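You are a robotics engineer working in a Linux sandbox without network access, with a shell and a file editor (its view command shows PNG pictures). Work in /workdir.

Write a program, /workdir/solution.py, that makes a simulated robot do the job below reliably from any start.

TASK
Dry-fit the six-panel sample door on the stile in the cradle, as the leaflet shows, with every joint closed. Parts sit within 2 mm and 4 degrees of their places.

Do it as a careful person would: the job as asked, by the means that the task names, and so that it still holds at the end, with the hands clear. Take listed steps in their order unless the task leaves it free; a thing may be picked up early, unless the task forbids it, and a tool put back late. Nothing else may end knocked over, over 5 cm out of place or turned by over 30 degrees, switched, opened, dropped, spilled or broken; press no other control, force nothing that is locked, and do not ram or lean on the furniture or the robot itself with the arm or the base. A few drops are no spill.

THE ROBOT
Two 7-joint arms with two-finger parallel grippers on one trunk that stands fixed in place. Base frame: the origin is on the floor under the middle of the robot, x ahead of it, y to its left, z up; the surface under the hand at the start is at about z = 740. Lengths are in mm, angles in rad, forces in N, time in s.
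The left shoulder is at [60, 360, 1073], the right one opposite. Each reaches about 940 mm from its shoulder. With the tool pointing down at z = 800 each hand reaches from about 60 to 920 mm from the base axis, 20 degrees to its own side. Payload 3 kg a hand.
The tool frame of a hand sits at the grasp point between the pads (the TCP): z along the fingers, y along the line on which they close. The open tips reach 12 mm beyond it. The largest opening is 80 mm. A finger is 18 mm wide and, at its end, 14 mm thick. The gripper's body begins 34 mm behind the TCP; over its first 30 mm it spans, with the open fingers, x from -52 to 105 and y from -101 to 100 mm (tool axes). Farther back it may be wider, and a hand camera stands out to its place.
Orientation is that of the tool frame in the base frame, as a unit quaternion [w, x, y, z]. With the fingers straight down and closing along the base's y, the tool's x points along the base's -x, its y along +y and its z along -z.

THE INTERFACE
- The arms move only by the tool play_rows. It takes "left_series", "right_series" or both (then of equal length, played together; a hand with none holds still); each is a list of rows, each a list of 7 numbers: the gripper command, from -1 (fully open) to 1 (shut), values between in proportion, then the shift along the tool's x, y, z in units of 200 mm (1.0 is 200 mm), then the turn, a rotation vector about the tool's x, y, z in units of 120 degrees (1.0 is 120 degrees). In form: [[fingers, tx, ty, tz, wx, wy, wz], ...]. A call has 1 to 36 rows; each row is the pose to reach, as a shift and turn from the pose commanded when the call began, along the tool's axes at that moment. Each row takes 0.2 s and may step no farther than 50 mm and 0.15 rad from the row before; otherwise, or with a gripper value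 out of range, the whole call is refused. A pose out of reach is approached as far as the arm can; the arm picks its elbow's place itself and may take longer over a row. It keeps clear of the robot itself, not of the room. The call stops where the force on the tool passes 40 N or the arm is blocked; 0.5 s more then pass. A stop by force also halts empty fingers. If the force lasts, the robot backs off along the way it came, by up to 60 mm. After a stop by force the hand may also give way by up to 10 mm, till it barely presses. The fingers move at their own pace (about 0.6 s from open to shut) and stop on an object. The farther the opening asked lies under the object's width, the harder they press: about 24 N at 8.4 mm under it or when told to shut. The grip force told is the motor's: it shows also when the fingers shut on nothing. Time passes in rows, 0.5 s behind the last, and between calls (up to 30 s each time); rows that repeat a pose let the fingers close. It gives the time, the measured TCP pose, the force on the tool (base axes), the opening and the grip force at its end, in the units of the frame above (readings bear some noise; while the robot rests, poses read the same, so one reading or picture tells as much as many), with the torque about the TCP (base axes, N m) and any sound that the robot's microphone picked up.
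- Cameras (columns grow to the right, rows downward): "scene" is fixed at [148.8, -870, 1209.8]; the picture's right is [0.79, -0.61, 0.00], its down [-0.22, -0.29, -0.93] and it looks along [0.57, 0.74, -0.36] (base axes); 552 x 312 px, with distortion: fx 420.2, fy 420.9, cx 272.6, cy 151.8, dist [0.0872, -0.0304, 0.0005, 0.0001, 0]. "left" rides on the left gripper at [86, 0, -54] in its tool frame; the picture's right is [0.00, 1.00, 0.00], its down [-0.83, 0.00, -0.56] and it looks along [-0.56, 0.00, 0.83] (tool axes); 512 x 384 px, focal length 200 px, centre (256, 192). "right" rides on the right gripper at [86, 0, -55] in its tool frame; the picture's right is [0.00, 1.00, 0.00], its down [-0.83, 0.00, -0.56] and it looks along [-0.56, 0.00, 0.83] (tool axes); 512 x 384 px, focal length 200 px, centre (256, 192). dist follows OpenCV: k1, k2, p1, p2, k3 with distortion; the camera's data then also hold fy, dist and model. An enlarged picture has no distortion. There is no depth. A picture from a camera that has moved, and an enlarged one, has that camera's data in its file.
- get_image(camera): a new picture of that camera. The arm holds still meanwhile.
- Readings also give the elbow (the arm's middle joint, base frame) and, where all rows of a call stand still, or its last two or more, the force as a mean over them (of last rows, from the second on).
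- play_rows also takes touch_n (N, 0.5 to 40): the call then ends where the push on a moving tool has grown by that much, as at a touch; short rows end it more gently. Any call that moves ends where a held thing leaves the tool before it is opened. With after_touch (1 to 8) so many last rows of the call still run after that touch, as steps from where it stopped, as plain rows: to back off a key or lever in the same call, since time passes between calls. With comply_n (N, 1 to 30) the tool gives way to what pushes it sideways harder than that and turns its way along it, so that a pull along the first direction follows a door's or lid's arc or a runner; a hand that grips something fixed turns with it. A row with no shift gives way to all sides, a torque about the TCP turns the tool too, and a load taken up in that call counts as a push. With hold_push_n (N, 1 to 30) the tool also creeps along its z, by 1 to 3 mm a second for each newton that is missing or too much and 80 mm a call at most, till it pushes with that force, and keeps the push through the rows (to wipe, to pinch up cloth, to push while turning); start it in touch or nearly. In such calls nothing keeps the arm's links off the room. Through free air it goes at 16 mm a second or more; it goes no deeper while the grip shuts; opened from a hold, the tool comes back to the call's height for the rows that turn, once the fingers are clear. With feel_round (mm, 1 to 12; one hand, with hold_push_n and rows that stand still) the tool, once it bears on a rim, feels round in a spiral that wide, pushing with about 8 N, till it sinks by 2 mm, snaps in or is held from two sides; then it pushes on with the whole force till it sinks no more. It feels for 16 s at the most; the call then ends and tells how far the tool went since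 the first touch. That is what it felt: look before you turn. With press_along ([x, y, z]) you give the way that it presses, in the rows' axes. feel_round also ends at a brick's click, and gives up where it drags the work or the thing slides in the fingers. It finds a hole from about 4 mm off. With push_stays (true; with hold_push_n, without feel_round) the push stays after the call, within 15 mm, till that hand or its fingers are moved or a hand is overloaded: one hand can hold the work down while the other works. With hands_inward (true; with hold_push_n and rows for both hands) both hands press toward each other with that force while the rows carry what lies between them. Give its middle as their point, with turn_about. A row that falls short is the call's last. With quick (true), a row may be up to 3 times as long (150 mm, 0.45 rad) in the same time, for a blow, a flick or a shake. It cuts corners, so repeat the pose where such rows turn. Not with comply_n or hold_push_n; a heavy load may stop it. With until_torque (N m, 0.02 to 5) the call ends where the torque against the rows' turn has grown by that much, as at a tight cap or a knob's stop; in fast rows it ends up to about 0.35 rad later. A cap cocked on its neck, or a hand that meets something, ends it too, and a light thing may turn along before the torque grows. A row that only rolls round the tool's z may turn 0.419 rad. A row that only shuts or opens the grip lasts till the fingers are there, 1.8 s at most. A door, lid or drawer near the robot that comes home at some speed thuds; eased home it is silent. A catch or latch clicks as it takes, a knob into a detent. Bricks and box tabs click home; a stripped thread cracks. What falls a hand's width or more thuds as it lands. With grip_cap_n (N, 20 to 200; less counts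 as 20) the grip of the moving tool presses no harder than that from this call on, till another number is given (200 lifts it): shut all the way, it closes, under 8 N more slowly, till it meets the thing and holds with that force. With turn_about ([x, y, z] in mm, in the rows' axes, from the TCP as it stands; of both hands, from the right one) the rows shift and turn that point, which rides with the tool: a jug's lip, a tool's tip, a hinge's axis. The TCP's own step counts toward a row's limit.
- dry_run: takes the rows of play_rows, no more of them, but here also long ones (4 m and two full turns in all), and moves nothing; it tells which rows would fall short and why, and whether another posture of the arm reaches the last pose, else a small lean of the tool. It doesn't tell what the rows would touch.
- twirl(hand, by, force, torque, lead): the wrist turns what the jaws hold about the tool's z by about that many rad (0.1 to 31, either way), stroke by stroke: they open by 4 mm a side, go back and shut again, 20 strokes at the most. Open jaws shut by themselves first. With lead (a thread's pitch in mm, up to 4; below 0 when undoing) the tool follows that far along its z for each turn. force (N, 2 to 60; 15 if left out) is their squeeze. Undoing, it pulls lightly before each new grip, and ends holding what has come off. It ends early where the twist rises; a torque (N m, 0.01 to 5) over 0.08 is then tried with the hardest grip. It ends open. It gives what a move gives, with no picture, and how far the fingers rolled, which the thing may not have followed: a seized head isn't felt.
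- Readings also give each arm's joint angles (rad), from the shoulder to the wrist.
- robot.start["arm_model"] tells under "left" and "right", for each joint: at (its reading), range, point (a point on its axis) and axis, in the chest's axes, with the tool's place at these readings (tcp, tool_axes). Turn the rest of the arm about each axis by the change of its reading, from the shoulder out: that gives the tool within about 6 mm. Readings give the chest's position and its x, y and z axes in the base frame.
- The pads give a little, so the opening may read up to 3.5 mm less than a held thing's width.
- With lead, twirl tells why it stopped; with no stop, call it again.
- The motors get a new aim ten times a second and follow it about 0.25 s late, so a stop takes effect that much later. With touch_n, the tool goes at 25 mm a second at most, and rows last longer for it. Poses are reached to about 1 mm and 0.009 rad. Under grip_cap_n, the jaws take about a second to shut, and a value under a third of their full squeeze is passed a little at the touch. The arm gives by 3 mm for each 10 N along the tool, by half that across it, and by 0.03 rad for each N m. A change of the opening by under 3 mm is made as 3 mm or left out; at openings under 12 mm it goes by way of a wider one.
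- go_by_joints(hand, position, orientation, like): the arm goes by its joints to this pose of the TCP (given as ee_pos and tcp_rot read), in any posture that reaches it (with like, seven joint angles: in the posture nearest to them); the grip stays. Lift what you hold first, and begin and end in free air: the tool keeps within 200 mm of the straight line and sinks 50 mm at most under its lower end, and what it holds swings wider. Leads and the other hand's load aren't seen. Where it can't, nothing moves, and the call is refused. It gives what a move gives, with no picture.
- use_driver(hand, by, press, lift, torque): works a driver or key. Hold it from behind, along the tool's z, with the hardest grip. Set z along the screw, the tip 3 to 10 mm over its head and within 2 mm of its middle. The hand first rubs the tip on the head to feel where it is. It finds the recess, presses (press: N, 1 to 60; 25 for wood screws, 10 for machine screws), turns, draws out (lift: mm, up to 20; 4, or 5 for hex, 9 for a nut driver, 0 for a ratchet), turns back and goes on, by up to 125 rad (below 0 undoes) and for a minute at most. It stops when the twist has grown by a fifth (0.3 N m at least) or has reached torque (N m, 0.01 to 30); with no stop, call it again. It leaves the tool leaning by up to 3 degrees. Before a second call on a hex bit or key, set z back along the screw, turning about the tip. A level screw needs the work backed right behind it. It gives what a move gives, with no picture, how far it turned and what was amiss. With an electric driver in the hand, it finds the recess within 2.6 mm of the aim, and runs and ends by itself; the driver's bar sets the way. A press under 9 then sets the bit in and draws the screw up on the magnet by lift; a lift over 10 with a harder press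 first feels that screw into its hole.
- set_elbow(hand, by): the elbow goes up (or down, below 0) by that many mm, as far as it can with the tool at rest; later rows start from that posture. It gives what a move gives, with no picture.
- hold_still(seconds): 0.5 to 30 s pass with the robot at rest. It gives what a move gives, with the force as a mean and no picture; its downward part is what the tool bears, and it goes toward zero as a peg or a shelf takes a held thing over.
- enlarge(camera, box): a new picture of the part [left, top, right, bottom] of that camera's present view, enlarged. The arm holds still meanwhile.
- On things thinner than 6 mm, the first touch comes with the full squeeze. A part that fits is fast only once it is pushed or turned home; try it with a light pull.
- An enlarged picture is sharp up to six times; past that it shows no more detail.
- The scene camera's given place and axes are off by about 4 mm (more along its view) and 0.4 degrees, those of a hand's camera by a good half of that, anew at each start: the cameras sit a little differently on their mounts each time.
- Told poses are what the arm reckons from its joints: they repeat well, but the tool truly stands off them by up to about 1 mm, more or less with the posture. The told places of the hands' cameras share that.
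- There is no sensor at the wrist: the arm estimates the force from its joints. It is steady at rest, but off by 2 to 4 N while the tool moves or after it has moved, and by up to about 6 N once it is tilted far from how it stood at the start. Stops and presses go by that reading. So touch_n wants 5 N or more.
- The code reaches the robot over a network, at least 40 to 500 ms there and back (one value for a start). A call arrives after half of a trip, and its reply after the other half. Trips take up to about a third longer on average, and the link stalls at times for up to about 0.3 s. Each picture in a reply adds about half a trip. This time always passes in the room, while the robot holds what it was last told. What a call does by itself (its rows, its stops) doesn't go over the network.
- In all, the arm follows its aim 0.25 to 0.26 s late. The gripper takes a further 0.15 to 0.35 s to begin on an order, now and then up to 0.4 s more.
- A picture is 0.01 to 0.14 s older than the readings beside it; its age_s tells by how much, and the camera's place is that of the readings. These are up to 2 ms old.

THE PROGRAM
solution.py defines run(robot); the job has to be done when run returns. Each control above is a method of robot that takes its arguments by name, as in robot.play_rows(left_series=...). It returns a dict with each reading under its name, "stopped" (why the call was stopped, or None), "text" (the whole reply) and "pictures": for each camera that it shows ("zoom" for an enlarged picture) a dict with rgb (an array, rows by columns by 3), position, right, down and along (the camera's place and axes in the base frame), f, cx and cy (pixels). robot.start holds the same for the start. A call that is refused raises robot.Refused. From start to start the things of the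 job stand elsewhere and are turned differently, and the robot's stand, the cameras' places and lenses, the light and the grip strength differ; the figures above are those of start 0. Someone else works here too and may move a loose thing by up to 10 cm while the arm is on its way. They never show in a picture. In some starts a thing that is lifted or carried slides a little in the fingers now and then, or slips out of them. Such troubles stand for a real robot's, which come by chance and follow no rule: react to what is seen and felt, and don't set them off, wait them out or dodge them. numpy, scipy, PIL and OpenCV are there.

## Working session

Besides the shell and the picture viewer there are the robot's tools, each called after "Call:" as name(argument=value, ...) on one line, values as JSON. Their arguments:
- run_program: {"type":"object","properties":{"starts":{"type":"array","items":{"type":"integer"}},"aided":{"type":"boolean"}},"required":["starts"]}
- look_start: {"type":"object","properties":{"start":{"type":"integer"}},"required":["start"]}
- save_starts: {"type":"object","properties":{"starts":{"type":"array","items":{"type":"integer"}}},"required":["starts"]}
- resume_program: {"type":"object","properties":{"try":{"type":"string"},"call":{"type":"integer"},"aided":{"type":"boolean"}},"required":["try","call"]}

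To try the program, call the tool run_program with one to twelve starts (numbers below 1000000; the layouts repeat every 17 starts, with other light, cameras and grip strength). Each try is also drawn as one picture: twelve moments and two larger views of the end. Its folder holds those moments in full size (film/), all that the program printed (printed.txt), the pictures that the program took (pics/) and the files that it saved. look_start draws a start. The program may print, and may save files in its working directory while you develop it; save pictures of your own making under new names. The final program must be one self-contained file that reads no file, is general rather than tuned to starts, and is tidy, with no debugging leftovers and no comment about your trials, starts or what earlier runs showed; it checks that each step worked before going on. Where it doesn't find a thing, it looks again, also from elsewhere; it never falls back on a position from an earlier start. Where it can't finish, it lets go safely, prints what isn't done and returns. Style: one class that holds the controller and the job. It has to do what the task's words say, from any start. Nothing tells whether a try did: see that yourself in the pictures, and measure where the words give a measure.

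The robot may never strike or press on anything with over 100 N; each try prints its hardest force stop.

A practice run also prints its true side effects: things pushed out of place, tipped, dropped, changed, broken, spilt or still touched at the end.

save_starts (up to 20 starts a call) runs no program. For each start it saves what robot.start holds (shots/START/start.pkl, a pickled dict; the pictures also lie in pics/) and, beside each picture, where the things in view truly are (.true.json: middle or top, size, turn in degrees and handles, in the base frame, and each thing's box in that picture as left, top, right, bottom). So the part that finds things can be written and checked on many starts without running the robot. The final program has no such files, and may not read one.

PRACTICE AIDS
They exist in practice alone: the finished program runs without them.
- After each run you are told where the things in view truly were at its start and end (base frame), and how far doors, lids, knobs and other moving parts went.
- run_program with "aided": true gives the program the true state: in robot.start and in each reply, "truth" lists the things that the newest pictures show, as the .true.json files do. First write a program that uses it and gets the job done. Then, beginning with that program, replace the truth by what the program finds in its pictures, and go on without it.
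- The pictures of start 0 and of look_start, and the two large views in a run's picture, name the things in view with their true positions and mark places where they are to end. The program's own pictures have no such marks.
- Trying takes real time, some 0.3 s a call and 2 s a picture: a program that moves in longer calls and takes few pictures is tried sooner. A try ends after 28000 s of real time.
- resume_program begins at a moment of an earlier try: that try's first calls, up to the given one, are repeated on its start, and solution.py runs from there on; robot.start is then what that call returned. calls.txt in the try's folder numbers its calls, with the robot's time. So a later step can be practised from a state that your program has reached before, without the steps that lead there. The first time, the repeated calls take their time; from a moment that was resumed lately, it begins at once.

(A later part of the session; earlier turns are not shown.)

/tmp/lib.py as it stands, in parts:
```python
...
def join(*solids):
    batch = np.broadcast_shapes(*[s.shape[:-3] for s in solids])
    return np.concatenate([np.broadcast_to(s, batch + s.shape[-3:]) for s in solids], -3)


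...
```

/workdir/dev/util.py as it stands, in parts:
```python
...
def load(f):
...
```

```bash
cd /workdir/dev; cat p3_vision.py p4_arm.py
```

```text
# ---------------------------------------------------------------- fitting shapes to pictures

def make_picture(rgb, pose, f, centre, screens=()):
    """screens are the (pose, boxes) of the robot's own parts that may hide things."""
    rgb = np.asarray(rgb, np.float32)
    tone = cv2.GaussianBlur(np.log(rgb + 40), (0, 0), 0.8)
    return SimpleNamespace(rgb=rgb, pose=pose, f=f, centre=np.array(centre) - 0.5, screens=list(screens),
                           size=np.array(rgb.shape[1::-1]),
                           slopes=[cv2.Sobel(tone, -1, dx, 1 - dx, scale=1 / 8) for dx in (1, 0)])


def project(picture, points):
    """Pixel places and depths of points."""
    local = apply(inv(picture.pose), points)
    depth = np.maximum(local[..., 2], 1e-3)
    return picture.centre + picture.f * local[..., :2] / depth[..., None], depth


def in_frame(picture, pixels, border=4):
    return ((pixels > border) & (pixels < picture.size - 1 - border)).all(-1)


def sample(image, pixels):
    return cv2.remap(image, pixels.astype(np.float32), None, cv2.INTER_LINEAR, borderMode=cv2.BORDER_REPLICATE)


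def through_box(eye, points, low, high):
    """Which sight lines pass through a box."""
    way = points - eye
    way = np.where(abs(way) < 1e-9, 1e-9, way)
    a, b = (low - eye) / way, (high - eye) / way
    return np.maximum(np.minimum(a, b).max(-1), 0) < np.minimum(np.maximum(a, b).min(-1), 1)


def hidden(eye, points, things, screens=(), own=None):
    """Which points can't be seen from eye. Things other than own count a little larger than they are."""
    out = np.zeros(len(points), bool)
    for pose, boxes in screens:
        back = inv(pose)
        out |= through_box(apply(back, eye), apply(back, points)[:, None], boxes[:, 0] - 1, boxes[:, 1] + 1).any(1)
    for thing in things:
        back, shape = inv(thing.pose), thing.shape
        start, ends = apply(back, eye), apply(back, points)
        near = np.flatnonzero(through_box(start, ends, shape.low, shape.high) & ~out)
        if len(near):
            normals, way = shape.planes[..., :3], ends[near] - start
            rate = np.einsum("pkj,nj->npk", normals, way)
            rate[abs(rate) < 1e-9] = 1e-9
            cross = -(normals @ start + shape.planes[..., 3] + (0.03 if thing is own else 0)) / rate
            enter = np.where(rate < 0, cross, 0).max(2)
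            leave = np.minimum(np.where(rate > 0, cross, 1).min(2), 1 - 1.5 / length(way)[:, None])
            out[near] = (enter < leave).any(1)
    return out


def seen_samples(picture, thing, things):
    """Indices of the edge samples of thing that the picture shows."""
    shape, eye = thing.shape, picture.pose[:3, 3]
    sight = unit(apply(inv(thing.pose), eye) - shape.at)
    facing = (shape.normals @ sight[..., None]).max((1, 2)) > 0.05
    facing &= abs((sight * shape.along).sum(1)) < 0.95
    points = apply(thing.pose, shape.at)
    index = np.flatnonzero(facing & in_frame(picture, project(picture, points)[0]))
    others = [t for t in things if t is not thing]
    return index[~hidden(eye, points[index], [thing] + others, picture.screens, thing)] if len(index) else index


def edge_offsets(picture, thing, index, reach):
    """Looks for each sample's edge across it, up to reach mm away.

    Returns the offsets in pixels, the edges' strengths, the pixels per mm and the
    change of each offset with a shift of the sample (base axes).
    """
    R = picture.pose[:3, :3]
    pixels, depth = project(picture, apply(thing.pose, thing.shape.at[index]))
    slant, scale = (pixels - picture.centre) / picture.f, picture.f / depth
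    along = thing.shape.along[index] @ thing.pose[:3, :3].T @ R
    tangent = unit(along[:, :2] - slant * along[:, 2:])
    normal = tangent[:, ::-1] * (1, -1)
    span = max(2.0, reach * np.median(scale))
    steps = np.arange(-np.ceil(span) - 1, np.ceil(span) + 2)
    spots = pixels[:, None] + steps[:, None] * normal[:, None]
    gx, gy = (sample(g, spots) for g in picture.slopes)
    nx, ny = (normal[:, k, None, None].astype(np.float32) for k in (0, 1))
    strength = length(gx * nx + gy * ny) - 0.7 * length(gx * ny - gy * nx)
    before, middle, after = strength[:, :-2], strength[:, 1:-1], strength[:, 2:]
    peaks = np.where((middle >= before) & (middle > after), np.maximum(middle, 0), 0)
    best = (np.sqrt(np.minimum(peaks, 0.2)) * np.exp(-(steps[1:-1] / span) ** 2 * 1.5)).argmax(1)
    a, b, c = (v[np.arange(len(best)), best] for v in (before, peaks, after))
    offset = steps[1:-1][best] + np.where(b > 0, 0.5 * (a - c) / np.minimum(a - 2 * b + c, -1e-6), 0)
    pull = np.c_[normal, -(normal * slant).sum(1)] @ R.T * scale[:, None]
    return offset, b, scale, pull


def mover(members, mm, degrees, pivots=None):
    """Things or pictures that a fit moves as one, by about mm and degrees along and about the pivots' axes."""
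    spread = np.r_[np.broadcast_to(mm, 3), np.broadcast_to(rad(degrees), 3)]
    return SimpleNamespace(members=members, pivots=pivots or [members[0].pose] * len(members), prior=spread ** -2.0)


def fit(movers, shown, things, pictures, reaches=(3, 2, 1.2, 0.8, 0.6)):
    """Shifts the movers till the edges of the shown things match the pictures; all things may hide them."""
    slots = {}
    for k, m in enumerate(movers):
        for member, pivot in zip(m.members, m.pivots):
            slots.setdefault(id(member), []).append((k, pivot))
    prior = np.concatenate([m.prior for m in movers])
    moved = np.zeros(len(prior))
    for k, reach in enumerate(reaches):
        if k % 3 == 0:
            seen = [(t, p, seen_samples(p, t, things)) for t in shown for p in pictures]
        H, g = np.diag(prior), -prior * moved
        for thing, picture, index in seen:
            used = [(sign, *slot) for sign, x in ((1, thing), (-1, picture)) for slot in slots.get(id(x), ())]
            if len(index) < 3 or not used:
                continue
            offset, strength, scale, pull = edge_offsets(picture, thing, index, reach)
            spread = np.hypot(0.5, 0.25 * reach * scale)
            weight = 0.3 * np.clip(strength / 0.05 - 0.2, 0, 1) / (1 + (offset / spread) ** 2) ** 2 / spread ** 2
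            points = apply(thing.pose, thing.shape.at[index])
            J = np.hstack([sign * v @ T[:3, :3] for sign, _, T in used for v in (pull, np.cross(points - T[:3, 3], pull))])
            columns = np.concatenate([6 * slot + np.arange(6) for _, slot, _ in used])
            H[np.ix_(columns, columns)] += J.T @ (J * weight[:, None])
            g[columns] += J.T @ (weight * offset)
        step = np.linalg.solve(H, g)
        moved += step
        for m, v in zip(movers, step.reshape(-1, 6)):
            for member, pivot in zip(m.members, m.pivots):
                member.pose = pivot @ from_twist(v) @ inv(pivot) @ member.pose
    return H


def edge_support(thing, things, pictures, slack=0.7):
    """For each edge sample: in how many pictures it should show, and in how many it does."""
    due, found = np.zeros((2, len(thing.shape.at)))
    for picture in pictures:
        index = seen_samples(picture, thing, things)
        if len(index):
            offset, strength, scale, _ = edge_offsets(picture, thing, index, slack)
            due[index] += 1
            found[index] += np.clip(strength / 0.02 - 0.4, 0, 1) * (abs(offset) < np.maximum(1.0, slack * scale))
    return due, found




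# ---------------------------------------------------------------- clearances

def solid(pose, boxes):
    """Boxes carried by a pose, as an array (..., box, 3, 5): axes, middle and half size in columns."""
    middle = apply(pose, boxes.mean(-2))
    out = np.empty(middle.shape + (5,))
    out[..., :3], out[..., 3], out[..., 4] = pose[..., None, :3, :3], middle, np.diff(boxes, axis=-2)[..., 0, :] / 2
    return out


def join(*solids):
    batch = np.broadcast_shapes(*[s.shape[:-3] for s in solids])
    return np.concatenate([np.broadcast_to(s, batch + s.shape[-3:]) for s in solids], -3)


def solid_of(things):
    return join(np.zeros((0, 3, 5)), *[solid(t.pose, t.shape.boxes) for t in things])


def clearance(a, b, enough=20.0):
    """A lower bound of the gap between two solids, up to enough; below 0 where they overlap."""
    batch = np.broadcast_shapes(a.shape[:-3], b.shape[:-3])
    count = int(np.prod(batch))
    spans = [(abs(s[..., :3]) * s[..., None, :, 4]).sum(-1) for s in (a, b)]
    close = True
    for k in range(3):
        close = close & (abs(a[..., :, None, k, 3] - b[..., None, :, k, 3])
                         < spans[0][..., :, None, k] + spans[1][..., None, :, k] + enough)
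    *where, i, j = np.nonzero(close)
    a, b = (np.broadcast_to(s, batch + s.shape[-3:])[(*where, n)] for s, n in ((a, i), (b, j)))
    R = np.swapaxes(a[..., :3], 1, 2) @ b[..., :3]
    t = ((b[..., 3] - a[..., 3])[:, None] @ a[..., :3])[:, 0]
    size, ha, hb = abs(R), a[..., 4], b[..., 4]
    gap = np.maximum((abs(t) - ha - (size * hb[:, None]).sum(2)).max(1),
                     (abs((R * t[..., None]).sum(1)) - hb - (size * ha[..., None]).sum(1)).max(1))
    u, v = [1, 2, 0], [2, 0, 1]
    skew = (abs(t[:, v, None] * R[:, u] - t[:, u, None] * R[:, v]) - ha[:, u, None] * size[:, v]
            - ha[:, v, None] * size[:, u] - hb[:, None, u] * size[..., v] - hb[:, None, v] * size[..., u])
    skew = np.where(size < 0.999, skew / np.sqrt(np.maximum(1 - R ** 2, 1e-6)), -np.inf)
    out = np.full(count, float(enough))
    np.minimum.at(out, np.ravel_multi_index(where, batch) if batch else 0 * i, np.maximum(gap, skew.max((1, 2))))
    return out.reshape(batch)


# ---------------------------------------------------------------- the arms

LIMITS = np.array([(-2.86, 2.86), (-1.727, 1.727), (-2.86, 2.86), (0.467, 3.036),
                   (-2.86, 2.86), (-0.575, 3.124), (-3.647, 2.076)])   # the elbow is straight at 0.467
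SHOULDER, UPPER, FORE, WRIST = np.array([(60, -360, 1073), (82.5, 0, 316), (-82.5, 0, 384), (-88, 0, 207)])
MIRROR = {"left": np.diag([1.0, -1, 1, 1]), "right": np.eye(4)}
CAMERA = shift(86, 0, -54) @ turn(1, -34.3) @ turn(2, 90)   # about where it sits in the tool frame
ROLLS = np.linspace(*LIMITS[6], 66)[1:-1]
FOREARM_BOXES = np.array([[(-50, 40, -200), (50, 130, 52)], [(-56, -56, -400), (56, 90, -130)]], float)
WRIST_BOXES = np.array([[(-132, -50, -82), (-44, 50, 51)], [(-44, -56, -52), (48, 56, 51)]], float)


def link_poses(hand, q):
    """Poses of the forearm's end, the wrist and the tool."""
    R = rot(2, q[..., 0]) @ rot(1, q[..., 1]) @ rot(2, q[..., 2])
    at = SHOULDER + R @ UPPER
    R = R @ rot(1, q[..., 3])
    forearm = frame(R @ rot(2, q[..., 4]), at + R @ FORE)
    wrist = forearm @ frame(rot(1, q[..., 5]))
    return [MIRROR[hand] @ T @ MIRROR[hand] for T in (forearm, wrist, wrist @ frame(rot(2, q[..., 6]), WRIST))]


def arm_solid(hand, q):
    forearm, wrist, _ = link_poses(hand, q)
    return join(solid(forearm, FOREARM_BOXES), solid(wrist, WRIST_BOXES))


def postures(hand, tool):
    """Joint angles for tool poses, two for each angle of the last joint, and their strains (inf: out of reach)."""
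    T = (MIRROR[hand] @ tool @ MIRROR[hand])[..., None, :, :]
    q7, flipped = np.tile(ROLLS, 2), np.repeat([False, True], len(ROLLS))
    R = T[..., :3, :3] @ rot(2, -q7)
    d = ((SHOULDER - T[..., :3, 3])[..., None, :] @ R)[..., 0, :] + WRIST
    bend = ((d ** 2).sum(-1) - UPPER @ UPPER - FORE @ FORE) / (2 * length(UPPER) * length(FORE))
    q4 = np.arccos(np.clip(bend, -1, 1)) + LIMITS[3, 0]
    v = -FORE - rot(1, -q4) @ UPPER
    sine = -d[..., 1] / v[..., 0]
    q5 = np.arcsin(np.clip(sine, -1, 1))
    q5 = np.where(flipped, -q5 % (2 * np.pi) - np.pi, q5)
    q6 = (np.arctan2(v[..., 0] * np.cos(q5), v[..., 2]) - np.arctan2(d[..., 0], d[..., 2]) + 2) % (2 * np.pi) - 2
    R = R @ rot(1, -q6) @ rot(2, -q5) @ rot(1, -q4)
    s = np.where(R[..., 2, 0] < 0, 1, -1)
    q = np.stack([np.arctan2(s * R[..., 1, 2], s * R[..., 0, 2]), s * np.arccos(np.clip(R[..., 2, 2], -1, 1)),
                  np.arctan2(s * R[..., 2, 1], -s * R[..., 2, 0]), q4, q5, q6, q7 + 0 * q4], -1)
    return q, np.where((abs(bend) < 1) & (abs(sine) < 1), strain(q), np.inf)


def strain(q):
    """How awkward postures are: near a joint's limit, stretched out or twisted."""
    room = np.minimum(q - LIMITS[:, 0], LIMITS[:, 1] - q)
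    cost = 20 * (np.maximum(0, 0.45 - room) ** 2).sum(-1) + (q - (0, 0, 0, 0, 0, 0, -0.3)) ** 2 @ (0.1, 0, 0.15, 0, 0.08, 0, 0.03)
    return np.where(room.min(-1) > 0.08, cost, np.inf)
```

```bash
cd /workdir/dev; cat p5_find.py p6_motion.py p7_look.py
```

```text
# ---------------------------------------------------------------- finding things

def camera_mount(pictures, gap):
    """The camera's pose in the tool frame, from where the fingers stand in its pictures."""
    mount = inv(pictures[0].tool) @ pictures[0].pose
    views = [SimpleNamespace(**{**vars(p), "pose": mount, "screens": []}) for p in pictures]
    fingers = [make_thing("finger", side @ shift(y=gap / 2)) for side in (np.eye(4), MIRROR["left"])]
    points = np.concatenate([apply(f.pose, f.shape.at) for f in fingers])
    lasting = np.median([np.minimum(length(np.concatenate(p.slopes, 2)), 0.1) for p in pictures], 0)
    errors = np.array(list(itertools.product(np.arange(-6, 6.1, 0.5), repeat=3)))
    match = sample(cv2.GaussianBlur(lasting, (0, 0), 1), project(views[0], points - errors[:, None])[0]).mean(1)
    for view in views:
        view.pose = frame(p=errors[match.argmax()]) @ mount
    fit([mover(views, 2, 0.2, [np.eye(4)] * len(views))], fingers, [], views, (0.8, 0.6, 0.5, 0.4, 0.4))
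    return views[0].pose


def sight_lines(picture):
    """The directions to both ends of each straight edge in a picture."""
    grey = np.clip((np.log(picture.rgb[..., 0] + 60) - 4.1) * 150, 0, 255).astype(np.uint8)
    ends = cv2.createLineSegmentDetector().detect(grey)[0].reshape(-1, 2, 2)
    ends = ends[length(ends[:, 1] - ends[:, 0]) > 12]
    rays = unit(np.dstack([(ends - picture.centre) / picture.f, np.ones((len(ends), 2))])) @ picture.pose[:3, :3].T
    eye = picture.pose[:3, 3]
    return rays[~hidden(eye, eye + 200 * rays.mean(1), [], picture.screens)]


def edges_in_space(pictures, table):
    """Straight edges on and over the table, as pairs of ends, on which three or more pictures agree."""
    rays = [sight_lines(p) for p in pictures]
    eyes = [p.pose[:3, 3] for p in pictures]
    normals = [unit(np.cross(r[:, 0], r[:, 1])) for r in rays]
    edges = []
    for i, (own, eye) in enumerate(zip(rays, eyes)):
        matches = []
        for j in np.argsort(length(np.array(eyes) - eye))[1:9]:
            depth = ((normals[j] @ (eyes[j] - eye)) / (own @ normals[j].T + 1e-9)).transpose(0, 2, 1)
            height = eye[2] + depth * own[:, None, :, 2] - table
            slant = np.sqrt(np.maximum(1 - (normals[i] @ normals[j].T) ** 2, 0))
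            a, b = np.nonzero(((depth > 60) & (depth < 700) & (height > -8) & (height < 280)).all(2) & (slant > 0.15))
            seen = eye - eyes[j] + depth[a, b, :, None] * own[a]
            middle, half = rays[j][b].mean(1), np.diff(rays[j][b], axis=1)[:, 0] / 2
            ahead = (seen * middle[:, None]).sum(2) / (middle ** 2).sum(1)[:, None]
            start, end = ((seen * half[:, None]).sum(2) / (half ** 2).sum(1)[:, None] / ahead).T
            shared = np.minimum(end, 1) - np.maximum(start, -1)
            good = (end > start) & (shared > 0.6 * np.minimum(end - start, 2)) & (shared > 0.25 * np.maximum(end - start, 2))
            matches.append(np.c_[a, 0 * a + j, slant[a, b], depth[a, b]][good])
        matches = np.concatenate(matches)
        for k in np.unique(matches[:, 0]):
            _, view, slant, *depths = matches[matches[:, 0] == k].T
            depths = np.transpose(depths)
            off = abs(depths[:, None] - depths).mean(2) / np.hypot(1 / slant, 1 / slant[:, None])
            agree = np.exp(-(off / 0.9) ** 2)
            votes = sum(agree[:, view == j].max(1) for j in np.unique(view))
            if votes.max() > 1.8:
                weights = agree[votes.argmax()] * slant ** 2
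                edges.append(eye + (weights @ depths / weights.sum())[:, None] * own[int(k)])
    return np.reshape(edges, (-1, 2, 3))


def line_frames(lines):
    """Frames in the middle of lines, x along them and y level."""
    along = unit(lines[:, 1] - lines[:, 0])
    level = unit(np.where(abs(along[:, 2:]) > 0.99, np.cross(along, (1, 0, 0)), np.cross(UP, along)))
    return frame(np.stack([along, level, np.cross(along, level)], 2), lines.mean(1))


def anchors(edges):
    """The distinct long edges as frames with their lengths; once more for each slant in which a parallel edge lies."""
    sizes = length(edges[:, 1] - edges[:, 0])
    kept = []
    for k in np.argsort(-sizes)[:np.sum(sizes > 22)]:
        ends = edges[kept]
        if not kept or np.minimum(length(ends - edges[k]).max(1), length(ends - edges[k, ::-1]).max(1)).min() > 2.5:
            kept.append(k)
    frames, sizes = line_frames(edges[kept]), sizes[kept]
    out = []
    for T, size in zip(frames, sizes):
        others = inv(T) @ frames
        x, y, z = others[:, :3, 3].T
        beside = (abs(others[:, 0, 0]) > 0.997) & (abs(x) < 0.3 * size) & (abs(np.hypot(y, z) - 40) < 23)
        slants = [0.0] if abs(T[2, 0]) < 0.99 else []
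        for slant in np.degrees(np.arctan2(z, y))[beside][np.argsort(abs(sizes - size)[beside])][:4]:
            if all(abs((slant - s + 45) % 90 - 45) > 3 for s in slants):
                slants.append(slant)
        out += [(T @ turn(0, slant), size) for slant in slants]
    return np.array([T for T, _ in out]).reshape(-1, 4, 4), np.array([size for _, size in out])


def guesses(kind, frames, sizes, match, table, count):
    """The poses, with one edge on an anchor, in which a shape best explains the edges in space."""
    shape, poses = SHAPES[kind], []
    quarters = frame(rot(0, rad([0, 90, 180, 270])))
    for own, size in zip(line_frames(shape.lines), length(shape.lines[:, 1] - shape.lines[:, 0])):
        for low, high, side in ((0.8, 1.1, 0), (0.3, 0.97, -1), (0.3, 0.97, 1)):
            use = (sizes > low * size) & (sizes < high * size + 2)
            slid = frames[use] @ frame(p=np.outer(side * (size - sizes[use]) / 2, (1, 0, 0)))
            poses.append((slid[:, None] @ quarters @ inv(own)).reshape(-1, 4, 4))
    poses = np.concatenate(poses)
    lowest = (poses[:, 2, :3] @ shape.corners.T).min(1) + poses[:, 2, 3] - table
    poses = poses[(abs(lowest) < 6) & (poses[:, 2, 2] > 0.999) if kind in FIXTURES else (lowest > -5) & (lowest < 50)]
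    for stride, keep in ((len(shape.at) // 24, 1500), (2, 300)):
        found = match(apply(poses, shape.at[::stride]), shape.along[::stride] @ np.swapaxes(poses[:, :3, :3], 1, 2))
        on_top = (shape.normals[::stride] @ poses[:, 2, :3].T).max(1).T > 0.6
        poses = poses[np.argsort(-(found - 0.3 * on_top) @ shape.span[::stride])[:keep]]
    best = []
    probes = block(*zip(shape.low, shape.high))
    for pose in poses:
        corners = apply(pose, probes)
        if len(best) < count and all(length(corners[:, None] - apply(b, probes)).min(1).max() > 4 for b in best):
            best.append(pose)
    return best


def evidence(thing, things, pictures):
    """How well the pictures bear a thing out: the net length of its edges that they show, and the share."""
    due, found = edge_support(thing, things, pictures)
    weight = thing.shape.span * np.minimum(due, 3) / 3
    shown = np.minimum(1.3 * found / np.maximum(due, 1), 1)
    return weight @ (shown - 0.5), weight @ shown / max(weight.sum(), 1)


def best_way_round(thing, things, pictures):
    """Turns a thing end for end or over if its grooves, mortises or marks show that way."""
    turns = [np.eye(4)]
    for half_turn in (turn(axis, 180) for axis in range(3) if thing.kind not in FIXTURES):
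        if not any(np.allclose(half_turn, t @ f) for t in turns for f in thing.shape.flips):
            turns.append(half_turn)
    others = [t for t in things if t is not thing]
    scores = [evidence(make_thing(thing.kind, thing.pose @ t), others, pictures) for t in turns]
    best = max(range(len(turns)), key=scores.__getitem__)
    thing.pose = thing.pose @ turns[best]
    return scores[best]


def nearest(pictures, thing, count=7):
    """The pictures that show the most of a thing."""
    points = apply(thing.pose, thing.shape.at[::5])

    def worth(picture):
        pixels, depth = project(picture, points)
        return -(in_frame(picture, pixels) * (pixels[:, 1] < 0.85 * picture.size[1])
                 / length(points - picture.pose[:3, 3])).sum()
    return sorted(pictures, key=worth)[:count]


def find_things(pictures, known, earlier, table):
    """Adds to the known things what else the pictures show; earlier things are tried where they were."""
    edges = edges_in_space(pictures, table)
    ways = edges[:, 1] - edges[:, 0]
    owner = np.repeat(np.arange(len(edges)), length(ways).astype(int) + 1)
    tree = cKDTree(np.concatenate([np.linspace(a, b, int(length(b - a)) + 1) for a, b in edges]))
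    directions = np.r_[unit(ways)[owner], np.zeros((1, 3))]

    def match(points, along):
        distance, index = tree.query(points, distance_upper_bound=3)
        return np.clip(1.4 - distance / 2.2, 0, 1) * (abs((directions[index] * along).sum(-1)) > 0.98)

    things, frames = list(known), anchors(edges)

    def wanted(thing):
        return (sum(t.kind == thing.kind for t in things) < STOCK[thing.kind]
                and clearance(solid_of([thing]), solid_of(things)) > -3)

    def judge(thing):
        views = nearest(pictures, thing)
        fit([mover([thing], 3, 2)], [thing], things, views, (2.5, 1.5, 1, 0.7))
        thing.score, thing.share = best_way_round(thing, things, views)
        thing.judged = len(things)

    pool = [make_thing(t.kind, t.pose) for t in earlier]
    for kind, stock in STOCK.items():
        if sum(t.kind == kind for t in things) < stock:
            pool += [make_thing(kind, pose) for pose in guesses(kind, *frames, match, table, 14 * stock)]
    for thing in pool:
        found = match(apply(thing.pose, thing.shape.at), thing.shape.along @ thing.pose[:3, :3].T)
        thing.score, thing.judged = found @ thing.shape.span, None
    while pool := [t for t in pool if wanted(t)]:
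        best = max(pool, key=lambda t: t.score)
        if best.judged != len(things):
            judge(best)
            continue
        pool.remove(best)
        if best.score > 30 and best.share > 0.55:
            things.append(best)
    return things


class Mishap(Exception):
    """A step went otherwise than planned; the robot takes stock before it goes on."""


class DoorFitter:
    PARKED = {"left": np.array([-0.45, -0.25, 0, 2.2, 0, 1.1, -0.3]), "right": np.array([-0.45, -0.25, 0, 2.2, 0, 1.1, -0.3])}

    def __init__(self, robot):
        self.robot = robot
        self.readings = dict(robot.start)
        self.random = np.random.default_rng(0)
        self.aim = {hand: self.tool(hand) for hand in HANDS}
        self.opening = dict.fromkeys(HANDS, 80.0)
        self.held = {}          # hand: (thing, its pose in the tool frame)
        self.mount = {}
        self.things = []
        self.table = 740.0

    # ------------------------------------------------------------ moving

    def call(self, name, **arguments):
        reply = getattr(self.robot, name)(**arguments)
        self.readings.update(reply)
        for hand, (thing, grip) in self.held.items():
            thing.pose = self.tool(hand) @ grip
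        return reply

    def tool(self, hand):
        w, x, y, z = self.readings[f"{hand}_tcp_rot"]
        return frame(Rotation.from_quat([x, y, z, w]).as_matrix(), self.readings[f"{hand}_ee_pos"])

    def joints(self, hand):
        return np.array(self.readings[f"{hand}_joint angles"])

    def gap(self, hand):
        return self.readings[f"{hand}_finger_gap"]

    def move(self, hand, *poses, step=25, rest=0, **options):
        """Moves the tool in straight lines through poses; tells whether it got there unstopped."""
        path = [self.aim[hand]]
        for pose in poses:
            distance, angle = apart(path[-1], pose)
            count = int(max(distance / step, angle / min(6, step / 2))) + 1
            path += [between(path[-1], pose, (k + 1) / count) for k in range(count)]
        path = path[1:] + path[-1:] * rest
        for first in range(0, len(path), 36):
            part = path[first:first + 36]
            rows = [[1 - self.opening[hand] / 40, *to_twist(inv(self.aim[hand]) @ T) / np.repeat([200, rad(120)], 3)]
                    for T in part]
            stopped = self.call("play_rows", **{f"{hand}_series": np.array(rows).tolist()}, **options)["stopped"]
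            self.aim[hand] = self.tool(hand) if stopped else part[-1]
            if stopped:
                return False
        return True

    def glide(self, hand, *poses, step=25, **options):
        """A move that should meet nothing."""
        for _ in range(2):
            if not self.move(hand, *poses, step=step, **options):
                raise Mishap(f"the {hand} hand met something")
            if np.less(apart(self.tool(hand), poses[-1]), (2.5, 1.5)).all():
                return
            self.aim[hand], poses = self.tool(hand), poses[-1:]
        raise Mishap(f"the {hand} hand fell short")

    def settle(self, hand, pose, within=0.2):
        """Brings the measured pose of a free tool to pose."""
        for _ in range(3):
            if np.less(apart(self.tool(hand), pose), (within, within / 2)).all():
                return
            if not self.move(hand, pose @ inv(self.tool(hand)) @ self.aim[hand], step=5, rest=1):
                raise Mishap(f"the {hand} hand met something")

    def set_fingers(self, hand, opening):
        if opening != self.opening[hand]:
            self.opening[hand] = opening
            self.move(hand, self.aim[hand], rest=4)

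    def limb(self, hand, q=None):
        """The arm, its hand and its load as a solid."""
        q = self.joints(hand) if q is None else q
        tool = link_poses(hand, q)[2]
        load = [solid(tool @ grip, thing.shape.boxes) for h, (thing, grip) in self.held.items() if h == hand]
        return join(arm_solid(hand, q), solid(tool, hand_boxes(self.gap(hand))), *load)

    def room(self, *without):
        """The table and all that lies on it as a solid."""
        without += tuple(thing for thing, _ in self.held.values())
        return join(solid(shift(z=self.table), np.array([[(480, -900, -60), (1400, 1000, 0)]], float)),
                    solid_of(t for t in self.things if t not in without))

    def route(self, hand, goal):
        """Postures that lead to goal through free air, keeping a load over the table where that can be done."""
        start, around = self.joints(hand), join(self.room(), self.limb(OTHER[hand]))
        ends = np.array([start, goal])
        margins = np.minimum(clearance(self.limb(hand, ends), around) - 1, 14)

        def free(q):
            near = abs(q[:, None] - ends).max(2) * 80 + margins
            return (clearance(self.limb(hand, q), around) > np.minimum(near.min(1), 14)) & (
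                link_poses(hand, q)[2][:, 0, 3] > 250)

        def way(a, b):
            return np.linspace(a, b, int(abs(b - a) @ (30, 30, 20, 20, 12, 12, 10)) + 2)

        def cost(q):
            tools = link_poses(hand, q)[2]
            at = (tools @ self.held[hand][1] if hand in self.held else tools)[..., :3, 3]
            risk = np.clip(590 - at[..., 0], 0, 60) / 6 + np.maximum(at[..., 2] - 1000, 0) / 100 if hand in self.held else 0
            return length(np.diff(q, axis=-2)).sum(-1) + (length(np.diff(at, axis=-2)) * (1 + risk + 0 * at[..., 0])[..., 1:]).sum(-1) / 300

        nodes = ends
        for spread in (0.2, 0.4, 0.7, 1.0):
            share = self.random.random((60, 1))
            more = start + share * (goal - start) + self.random.normal(0, spread, (60, 7))
            nodes = np.r_[nodes, more[np.isfinite(strain(more)) & free(more)][:25]]
            costs = cost(np.linspace(nodes[:, None], nodes[None], 7, axis=2)) + 0.5
            passed = set()
            while True:
                total, before = dijkstra(costs, indices=0, return_predecessors=True)
                if np.isinf(total[1]):
                    break
                path = [1]
                while path[0]:
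                    path.insert(0, before[path[0]])
                for leg in set(zip(path, path[1:])) - passed:
                    if not free(way(*nodes[list(leg)])).all():
                        costs[leg] = np.inf
                        break
                    passed.add(leg)
                else:
                    return nodes[path[1:]]
        raise Mishap(f"no free way for the {hand} arm")

    def travel(self, hand, goal):
        """Goes by the joints to a posture, in legs short enough to be followed as planned."""
        if abs(goal - self.joints(hand)).max() < 0.01:
            return
        for node in self.route(hand, goal):
            start = self.joints(hand)
            for q in np.linspace(start, node, int(abs(node - start) @ (1, 1, 0.7, 0.7, 0.5, 0.6, 0.1) / 1.3) + 2)[1:]:
                pose = link_poses(hand, q)[2]
                x, y, z, w = Rotation.from_matrix(pose[:3, :3]).as_quat().tolist()
                reply = self.call("go_by_joints", hand=hand, position=pose[:3, 3].tolist(), orientation=[w, x, y, z],
                                  like=q.tolist())
                self.aim[hand] = self.tool(hand) if reply["stopped"] else pose
                if reply["stopped"]:
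                    raise Mishap(f"the {hand} arm was stopped on its way")

    def park(self, hand):
        self.travel(hand, self.PARKED[hand])

    def reach(self, hand, paths, around=None):
        """For tool paths (path, pose, 4, 4): the best first posture, and its cost (inf where there is none)."""
        q, cost = postures(hand, paths)
        cost = cost.max(1) + 4 * np.maximum(abs(np.diff(q[..., [1, 3, 4, 5]], axis=1)) - 0.3, 0).sum((1, 3))
        order = np.argsort(cost, 1)[:, :12:3 if around is not None else 12]
        rows = np.arange(len(paths))[:, None]
        q, cost = np.swapaxes(q, 1, 2)[rows, order], cost[rows, order]
        if around is not None:
            ok = np.isfinite(cost)
            cost[ok] += np.where(clearance(arm_solid(hand, q[ok]), around).min(1) < 10, np.inf, 0)
        return q[rows[:, 0], cost.argmin(1), 0], cost.min(1)

    # ------------------------------------------------------------ looking

    def picture(self, hand):
        """The hand camera's view at twice its resolution, from four enlarged quarters."""
        self.call("hold_still", seconds=0.5)
        whole = self.call("get_image", camera=hand)["pictures"][hand]
        rows, columns = whole["rgb"].shape[:2]
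        rgb = np.zeros((2 * rows, 2 * columns, 3), np.float32)
        for left, top in itertools.product((0, columns // 2), (0, rows // 2)):
            box = [left, top, left + columns // 2, top + rows // 2]
            part = cv2.resize(self.call("enlarge", camera=hand, box=box)["pictures"]["zoom"]["rgb"], (columns, rows))
            small = cv2.resize(part, None, fx=0.5, fy=0.5, interpolation=cv2.INTER_AREA)
            wide = whole["rgb"][top:box[3], left:box[2]]
            good = np.maximum(small, wide).max(2) < 240
            gain = (wide[good].sum(0) + 1) / (small[good].sum(0) + 1)
            rgb[2 * top:2 * box[3], 2 * left:2 * box[2]] = part * gain
        tool = self.tool(hand)
        told = frame(Rotation.from_matrix(np.c_[whole["right"], whole["down"], whole["along"]]).as_matrix(), whole["position"])
        screens = [(tool, hand_boxes(self.gap(hand))[:7]), (self.tool(OTHER[hand]), hand_boxes(self.gap(OTHER[hand])))]
        picture = make_picture(rgb, tool @ self.mount[hand] if hand in self.mount else told,
                               2 * whole["f"], (2 * whole["cx"], 2 * whole["cy"]), screens)
        picture.tool = tool
        return picture

    def view_from(self, hand, eye, target):
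        """Takes a picture of target from about eye; None if the arm can't get there."""
        sight = unit(np.subtract(target, eye, dtype=float))
        right = unit(np.cross(sight, (1, 0, 0)))
        camera = frame(np.c_[right, np.cross(sight, right), sight], eye)
        options = np.array(list(itertools.product((0, 30, 60), range(-180, 180, 30), (-10, 0, -25))))
        tools = np.array([shift(z=up) @ camera @ turn(2, roll) @ turn(0, tip) @ inv(CAMERA) for up, roll, tip in options])
        around = join(self.room(), self.limb(OTHER[hand]))
        q, cost = self.reach(hand, tools[:, None], around)
        cost += abs(options - (0, 0, -10)) @ (0.02, 0.004, 0.02) + 0.1 * length(q - self.joints(hand))
        cost[clearance(solid(tools, hand_boxes(80)), around) < 20] = np.inf
        if np.isinf(cost.min()):
            return None
        self.travel(hand, q[cost.argmin()])
        return self.picture(hand)

    def sweep(self, offset=0):
        """Pictures of the whole table, from a zigzag above it."""
        pictures = []
        for hand, places in (("right", range(-480, 0, 85)), ("left", range(30, 700, 85))):
            self.park(OTHER[hand])
            self.set_fingers(hand, 80)
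            taken = []
            for k, y in enumerate(places):
                x = (590, 720, 850)[(k + offset) % 3]
                taken.append(self.view_from(hand, (x, y, self.table + 330), (0.7 * x + 220, y, self.table)))
            taken = [p for p in taken if p]
            if hand not in self.mount:
                self.mount[hand] = camera_mount(taken, self.gap(hand))
                for picture in taken:
                    picture.pose = picture.tool @ self.mount[hand]
            pictures += taken
        return pictures
```

```bash
cd /workdir/dev; cat util.py data.py x2.py t8.py t7.py build.py xa.py; cat ../lst.py; ls -la ../data
```

```text
from data import *
G=lib(); globals().update(G)
def stitch(wide,tiles):
    out=np.zeros((768,1024,3),np.float32)
    for t,(u,v) in zip(tiles,((0,0),(256,0),(0,192),(256,192))):
        a=cv2.resize(t['rgb'],(256,192),interpolation=cv2.INTER_AREA).astype(np.float32).reshape(-1,3); b=wide['rgb'][v:v+192,u:u+256].reshape(-1,3).astype(np.float32)
        ok=(a.max(1)<240)&(b.max(1)<240)
        out[2*v:2*v+384,2*u:2*u+512]=t['rgb']*(b[ok].sum(0)/a[ok].sum(0))
    return out
def campose(w): return frame(Rotation.from_matrix(np.stack([w['right'],w['down'],w['along']],1)).as_matrix(),w['position'])
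def load(f):
    P=[];T={}
    for v in pickle.load(open(f,'rb')):
        w=v['pics'][0]; C=campose(v['pics'][2])
        hb=hand_boxes(80)
        p=make_picture(stitch(w,v['pics'][1:5]),C,v['pics'][1]['f'],(512,384),[(v['tool'],hb[:7])]); p.hand=v['hand']; p.tool=v['tool']; p.told=C; p.raw=v; p.drift=max(apart(C,campose(x))[0] for x in v['pics'][1:])
        P.append(p)
        for t in v['truth']: T[t['name'],tuple(t['centre'])]=t
    return P,list(T.values())
def draw(p,things,sc=1,colors=None):
    im=np.clip(p.rgb,0,255).astype(np.uint8)
    if sc!=1: im=cv2.resize(im,None,fx=sc,fy=sc,interpolation=cv2.INTER_CUBIC)
    for t in things:
        i=seen_samples(p,t,things)
        if not len(i): continue
        o,s,scale,_=edge_offsets(p,t,i,.7); ok=(s>.015)&(abs(o)<np.maximum(1,.7*scale))
        d=t.shape.along[i]*t.shape.span[i,None]*.25
        a=(project(p,apply(t.pose,t.shape.at[i]-d))[0]+.5)*sc-.5; b=(project(p,apply(t.pose,t.shape.at[i]+d))[0]+.5)*sc-.5
        for x,y,k in zip(a,b,ok): cv2.line(im,tuple((x*16).astype(int).tolist()),tuple((y*16).astype(int).tolist()),(0,90,255) if k else (255,0,0),1,cv2.LINE_AA,4)
    return im
def kindof(n): return n.replace('door ','').replace('raised ','')
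def fromtruth(T):
    out=[]
    for t in T:
        if t['tilt'] in (0,180) and 'door rail' not in t['name'] and t['name']!='leaflet':
            out.append(make_thing(kindof(t['name']),shift(*t['centre'])@turn(2,t['yaw'])@turn(0,t['tilt'])))
            if t['name']=='door stile' and t['centre'][2]==768: out.append(make_thing('cradle',out[-1].pose))
    return out
def pp(T): return ' '.join(f'{v:7.2f}' for v in np.r_[T[:3,3],Rotation.from_matrix(T[:3,:3]).as_euler('ZYX',degrees=True)])

def edges_report(thing,things,P,reach=1.2,minoff=.12,fold=(1,1,0)):
    sh=thing.shape; H=np.zeros((len(sh.at),3,3)); g=np.zeros((len(sh.at),3)); n=np.zeros(len(sh.at))
    for p in P:
        i=seen_samples(p,thing,things)
        if not len(i): continue
        o,s,sc,pull=edge_offsets(p,thing,i,reach); w=np.clip(s/.05-.2,0,1)/(1+(o/sc/reach)**2); pl=pull@thing.pose[:3,:3]
        H[i]+=pl[:,:,None]*pl[:,None]*w[:,None,None]; g[i]+=pl*(w*o)[:,None]; n[i]+=w
    sg=np.where((sh.at<0)&np.array(fold,bool),-1,1); at=sh.at*sg; al=abs(sh.along); foot=(at-al*(at*al).sum(1)[:,None]).round(1)
    H=H*sg[:,:,None]*sg[:,None]; g=g*sg
    key=np.c_[al.round(1),foot]; u,iv=np.unique(key,axis=0,return_inverse=True)
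    for k in range(len(u)):
        m=iv.ravel()==k
        if n[m].sum()<12: continue
        d=np.linalg.solve(H[m].sum(0)+np.eye(3)*5,g[m].sum(0))
        if length(d)>minoff: print('  ',thing.kind,'xyz'[u[k,:3].argmax()],u[k,3:],'->',d.round(2),int(n[m].sum()))
np.set_printoptions(precision=2,suppress=True,linewidth=160)
def unpack(V):
    P=[]
    for v in V:
        p=make_picture(cv2.imdecode(v['rgb'],1),v['pose'],v['f'],v['centre'],v['screens']); p.tool=v['tool']; P.append(p)
    return P
def loadS(L): return unpack(pickle.load(open(f'data/S{L}.pkl','rb')))
def truthof(L): return pickle.load(open('data/truth.pkl','rb'))[L]
import pickle,sys,os,time
sys.path.insert(0,"/workdir/dev"); from mont import mont
os.chdir('/workdir')
def lib(*names):
    import build
    open('/tmp/lib.py','w').write(build.src)
    g={}; exec(compile(build.src,'/tmp/lib.py','exec'),g)
    return g
import pickle,json
def layout_of(robot):
    import os; return int(os.getcwd().split('start')[-1])%17
def pack(P): return [dict(rgb=cv2.imencode('.jpg',np.clip(p.rgb,0,255).astype(np.uint8),[1,97,cv2.IMWRITE_JPEG_SAMPLING_FACTOR,cv2.IMWRITE_JPEG_SAMPLING_FACTOR_444])[1],pose=p.pose,f=p.f,centre=p.centre+.5,screens=p.screens,tool=p.tool) for p in P]
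def run(robot):
    d=DoorFitter(robot); P=d.sweep()
    pickle.dump(pack(P),open(f'/workdir/data/S{layout_of(robot)}.pkl','wb')); print(len(P))
from util import *
def report(th,T,verbose=True):
    bad=[]
    for x in th:
        c=[t for t in T if kindof(t['name'])==x.kind]
        t=min(c,key=lambda t:length(x.pose[:3,3]-t['centre'])) if c else None
        e=length(x.pose[:3,3]-t['centre']) if t else -1
        if verbose or e>2.5 or x.share<.62: print(' ',x.kind.ljust(14),pp(x.pose),f'{x.score:6.0f} {x.share:.2f} err {e:.1f}',t and (t['yaw'],t['tilt']))
    print('  missing',[k for k,n in STOCK.items() if sum(x.kind==k for x in th)<n])
if __name__=='__main__':
  for L in map(int,sys.argv[1].split(',')):
    P=loadS(L); t=time.time(); th=find_things(P,[],[],740); print(L,time.time()-t); report(th,truthof(L),len(sys.argv)>2)
    pickle.dump([(x.kind,x.pose) for x in th],open(f'data/W{L}.pkl','wb'))
from util import *
ims=[]
for L in map(int,sys.argv[1].split(',')):
    P=loadS(L); t=time.time(); E=edges_in_space(P,740); print(len(E),time.time()-t)
    im=np.zeros((640,1500,3),np.uint8)
    for a,b in E:
        z=(a[2]+b[2])/2; c=cv2.applyColorMap(np.uint8([[np.clip((z-730)*3.2,0,255)]]),cv2.COLORMAP_TURBO)[0,0][::-1].tolist()
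        cv2.line(im,*[(int((760-p[1])*1.1*16),int((1060-p[0])*1.1*16)) for p in (a,b)],c,1,cv2.LINE_AA,4)
    ims.append(im)
mont(ims,'pics/a.png',1,1)
import glob,sys
src=''.join(open(f).read() for f in sorted(glob.glob('/workdir/dev/p[0-9]*_*.py')))
if __name__=='__main__':
    open('/workdir/solution.py','w').write(src+''.join(f"\nexec(compile(open('/workdir/dev/{f}').read(),'{f}','exec'))\n" for f in sys.argv[1:]))
exec(open('/workdir/dev/data.py').read().replace("os.chdir('/workdir')","").replace("'dev/p","'/workdir/dev/p"))
globals().update(lib())
def ik(h,T):
    q,c=postures(h,T); return q[c.argmin()],c.min()
exec(open('/workdir/dev/base2.py').read())
def toolz(z,y,p):
    z=unit(np.array(z,float)); y=np.array(y,float); y=unit(y-z*(y@z)); return frame(np.c_[np.cross(y,z),y,z],p)
def brief(r): return [l for l in r['text'].split('\n') if not l.startswith(('left_','right_','chest','time_s'))][:4]
np.set_printoptions(precision=2,suppress=True,linewidth=150)
def show(b,name):
    r=b.r.get_image(camera='scene'); 
    return [(t['centre'],t['yaw'],t['tilt']) for t in r['truth'] if name in t['name']]
import json,sys,glob
for s in range(17):
    seen={}
    for c in ['scene','left','right']:
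        for t in json.load(open(f'shots/{s}/pics/000_{c}.true.json'))['things']:
            seen[(t['name'],tuple(t['centre']))]=t
    print('start',s,len(seen))
    for k in sorted(seen):
        t=seen[k]
        if 'raised' in t['name']: continue
        print('   ',t['name'].ljust(18),t['centre'],t['size'],t['yaw'],t['tilt'],t['foot_top_z'],{a:b for a,b in t.items() if a not in('name','centre','size','yaw','tilt','foot_top_z','box')})
total 782056
drwxr-xr-x 2 agent agent      4096 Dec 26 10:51 .
drwxr-xr-x 8 agent agent      4096 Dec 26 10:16 ..
-rw-r--r-- 1 agent agent  35442609 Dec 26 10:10 L0.pkl
-rw-r--r-- 1 agent agent  35442609 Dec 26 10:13 L1.pkl
-rw-r--r-- 1 agent agent  35442611 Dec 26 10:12 L10.pkl
-rw-r--r-- 1 agent agent  35442609 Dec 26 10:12 L11.pkl
-rw-r--r-- 1 agent agent  35442606 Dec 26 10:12 L12.pkl
-rw-r--r-- 1 agent agent  35442609 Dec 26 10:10 L13.pkl
-rw-r--r-- 1 agent agent  35442611 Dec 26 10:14 L14.pkl
-rw-r--r-- 1 agent agent  35442609 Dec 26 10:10 L15.pkl
-rw-r--r-- 1 agent agent  35442606 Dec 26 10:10 L16.pkl
-rw-r--r-- 1 agent agent  35442609 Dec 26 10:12 L2.pkl
-rw-r--r-- 1 agent agent  35442609 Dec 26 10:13 L3.pkl
-rw-r--r-- 1 agent agent  35442606 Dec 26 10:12 L4.pkl
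-rw-r--r-- 1 agent agent  35442609 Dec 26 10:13 L5.pkl
-rw-r--r-- 1 agent agent  35442609 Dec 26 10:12 L6.pkl
-rw-r--r-- 1 agent agent  35442609 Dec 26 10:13 L7.pkl
-rw-r--r-- 1 agent agent  35442606 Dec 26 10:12 L8.pkl
-rw-r--r-- 1 agent agent  35442609 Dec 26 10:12 L9.pkl
-rw-r--r-- 1 agent agent 184285776 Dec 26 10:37 M1.pkl
-rw-r--r-- 1 agent agent     12272 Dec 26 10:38 M1fit.pkl
-rw-r--r-- 1 agent agent   4851405 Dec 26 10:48 S0.pkl
-rw-r--r-- 1 agent agent   4832907 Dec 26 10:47 S13.pkl
-rw-r--r-- 1 agent agent   4239577 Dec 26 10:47 S15.pkl
-rw-r--r-- 1 agent agent      2033 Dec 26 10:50 W0.pkl
-rw-r--r-- 1 agent agent      2721 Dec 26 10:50 W13.pkl
-rw-r--r-- 1 agent agent      3062 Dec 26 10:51 W15.pkl
-rw-r--r-- 1 agent agent     42916 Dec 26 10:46 truth.pkl
```

View /workdir/start0/pics/000_scene.png

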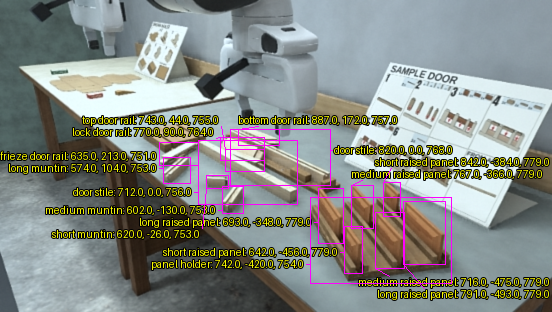

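```bash
cd /workdir/dev; cat t2.py; python3 - <<'E'
import pickle
T=pickle.load(open('/workdir/data/truth.pkl','rb'))
for L in range(17):
    print(L,' | '.join(f"{t['name'].replace('door ','').replace(' muntin','M').replace(' rail','R').replace(' holder','H')} {','.join(str(int(c)) for c in t['centre'])} {int(t['yaw'])}/{int(t['tilt'])}" for t in sorted(T[L],key=lambda t:t['name']) if 'raised' not in t['name'] and 'leaflet' not in t['name']))
E
```

```text
from util import *
import sys
ims=[]
for L in map(int,sys.argv[1].split(',')):
    P,T=load(f'data/L{L}.pkl')
    ims+= [np.clip(P[int(i)].rgb[:560],0,255).astype(np.uint8) for i in sys.argv[2].split(',')]
mont(ims,'pics/a.png',2,float(sys.argv[3]))
0 bottomR 887,172,757 -177/90 | stile 712,0,756 -89/180 | stile 820,0,768 -90/0 | friezeR 635,213,751 -63/90 | lockR 770,90,764 -171/90 | longM 574,104,753 -141/0 | mediumM 602,-130,753 -141/0 | panelH 742,-420,754 -115/0 | railH 680,345,754 -90/0 | shortM 620,-26,753 136/0 | topR 743,44,755 116/90
1 bottomR 870,540,768 5/90 | stile 715,100,756 -90/180 | stile 658,100,756 -91/0 | friezeR 537,235,751 -100/90 | lockR 844,376,751 -95/90 | longM 544,326,753 -79/0 | mediumM 545,-255,753 -89/0 | panelH 665,-255,754 -90/0 | railH 680,445,754 -90/0 | shortM 569,-21,753 -138/0 | topR 607,580,751 107/90
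2 bottomR 638,467,779 71/90 | stile 709,124,756 -92/180 | stile 820,100,768 -90/0 | friezeR 912,433,751 -9/90 | lockR 715,648,751 72/90 | longM 613,293,753 -5/0 | mediumM 626,78,753 -177/0 | panelH 733,-288,754 -121/0 | railH 696,441,754 -90/0 | shortM 585,208,753 100/0 | topR 882,339,757 71/90
3 bottomR 563,500,751 -174/90 | stile 759,83,756 -86/180 | stile 820,100,768 -90/0 | friezeR 658,315,751 -62/90 | lockR 785,295,787 -131/76 | longM 628,233,753 27/0 | mediumM 611,125,753 51/0 | panelH 744,-299,754 -105/0 | railH 680,445,754 -90/0 | shortM 658,-62,753 86/0 | topR 837,549,751 8/90
4 bottomR 716,626,751 87/90 | stile 755,150,756 -93/180 | stile 820,150,768 -90/0 | friezeR 781,668,751 -105/90 | lockR 903,434,751 -111/90 | longM 656,81,753 129/0 | mediumM 632,219,753 -106/0 | panelH 689,-224,754 -128/0 | railH 680,495,754 -90/0 | shortM 585,-25,753 -111/0 | topR 587,340,751 -83/90
5 bottomR 645,72,751 10/90 | stile 715,100,756 -90/180 | stile 883,127,756 -86/0 | friezeR 636,413,779 36/90 | lockR 782,354,758 -30/90 | longM 564,83,753 -88/0 | mediumM 648,294,753 -76/0 | panelH 679,-313,754 -59/0 | railH 680,445,754 -90/0 | shortM 660,-94,753 127/0 | topR 866,500,751 63/90
6 bottomR 672,555,751 177/90 | stile 765,0,756 -90/180 | stile 870,0,768 -90/0 | friezeR 591,401,751 125/90 | lockR 918,352,751 -67/90 | longM 671,-169,753 -163/0 | mediumM 713,108,753 100/0 | panelH 715,-355,754 -90/0 | railH 730,345,754 -90/0 | shortM 883,241,753 -178/0 | topR 651,50,751 -96/90
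7 bottomR 552,209,751 58/90 | stile 715,100,756 -90/180 | stile 820,100,768 -90/0 | friezeR 570,521,751 132/90 | lockR 666,237,751 -8/90 | longM 878,72,753 -84/0 | mediumM 593,87,753 -133/0 | panelH 665,-255,754 -90/0 | railH 680,445,754 -90/0 | shortM 664,67,753 -92/0 | topR 697,580,751 -116/90
8 bottomR 808,463,751 21/90 | stile 715,150,756 -90/180 | stile 820,150,768 -90/0 | friezeR 548,294,751 39/90 | lockR 545,379,751 -134/90 | longM 637,239,753 125/0 | mediumM 612,91,753 50/0 | panelH 665,-205,754 -90/0 | railH 680,495,754 -90/0 | shortM 552,-16,753 -151/0 | topR 587,602,751 -32/90
9 bottomR 930,357,751 -151/90 | stile 751,-14,756 -91/180 | stile 878,-55,756 -89/0 | friezeR 552,228,751 146/90 | lockR 559,348,751 -14/90 | longM 632,40,753 25/0 | mediumM 669,-169,753 -170/0 | panelH 753,-409,754 -81/0 | railH 680,345,754 -90/0 | shortM 615,-92,753 -53/0 | topR 711,493,751 -115/90
10 bottomR 561,208,751 149/90 | stile 734,118,756 -88/180 | stile 820,150,768 -90/0 | friezeR 860,513,751 -145/90 | lockR 642,678,751 -24/90 | longM 649,183,753 79/0 | mediumM 617,16,753 80/0 | panelH 648,-237,754 -91/0 | railH 680,495,754 -90/0 | shortM 905,185,753 157/0 | topR 565,343,751 -84/90
11 bottomR 916,314,751 3/90 | stile 696,47,756 -92/180 | stile 820,50,768 -90/0 | friezeR 803,386,751 -162/90 | lockR 729,291,751 -83/90 | longM 562,332,753 91/0 | mediumM 584,197,753 -24/0 | panelH 753,-317,754 -76/0 | railH 662,403,754 -92/0 | shortM 762,-44,753 -122/0 | topR 686,593,755 -5/90
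12 bottomR 559,218,751 78/90 | stile 715,150,756 -90/180 | stile 820,150,768 -90/0 | friezeR 605,327,751 168/90 | lockR 807,479,751 -12/90 | longM 876,63,753 90/0 | mediumM 599,-11,753 14/0 | panelH 665,-205,754 -90/0 | railH 680,495,754 -90/0 | shortM 914,171,753 102/0 | topR 877,355,756 8/90
13 bottomR 586,221,751 -7/90 | stile 682,73,756 -90/180 | stile 911,136,756 91/0 | friezeR 888,419,758 134/97 | lockR 813,397,753 -25/88 | longM 595,119,753 -141/0 | mediumM 746,-29,753 -86/0 | panelH 705,-286,754 -89/0 | railH 667,428,754 -97/0 | shortM 583,-8,753 11/0 | topR 830,129,768 -91/84
14 bottomR 614,662,751 97/90 | stile 693,230,756 -90/180 | stile 820,200,768 -90/0 | friezeR 559,518,751 -6/90 | lockR 780,479,757 -3/84 | longM 583,349,753 -87/0 | mediumM 618,174,753 -76/0 | panelH 702,-182,754 -69/0 | railH 680,545,754 -90/0 | shortM 548,170,753 133/0 | topR 754,261,751 -4/90
15 bottomR 622,346,831 -88/0 | stile 723,30,756 -89/180 | stile 756,142,751 -90/90 | friezeR 709,556,751 127/90 | lockR 935,438,751 75/90 | longM 635,84,753 -57/0 | mediumM 548,-267,753 90/0 | panelH 728,-336,754 -99/0 | railH 666,393,754 -88/0 | shortM 572,-129,753 -158/0 | topR 758,560,774 -53/73
16 bottomR 615,207,751 -118/90 | stile 716,200,756 -90/180 | stile 896,218,766 -134/4 | friezeR 539,411,751 74/90 | lockR 777,644,751 179/90 | longM 604,346,753 20/0 | mediumM 645,31,753 89/0 | panelH 665,-155,754 -90/0 | railH 680,545,754 -90/0 | shortM 663,246,753 -2/0 | topR 805,465,751 -53/90
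```

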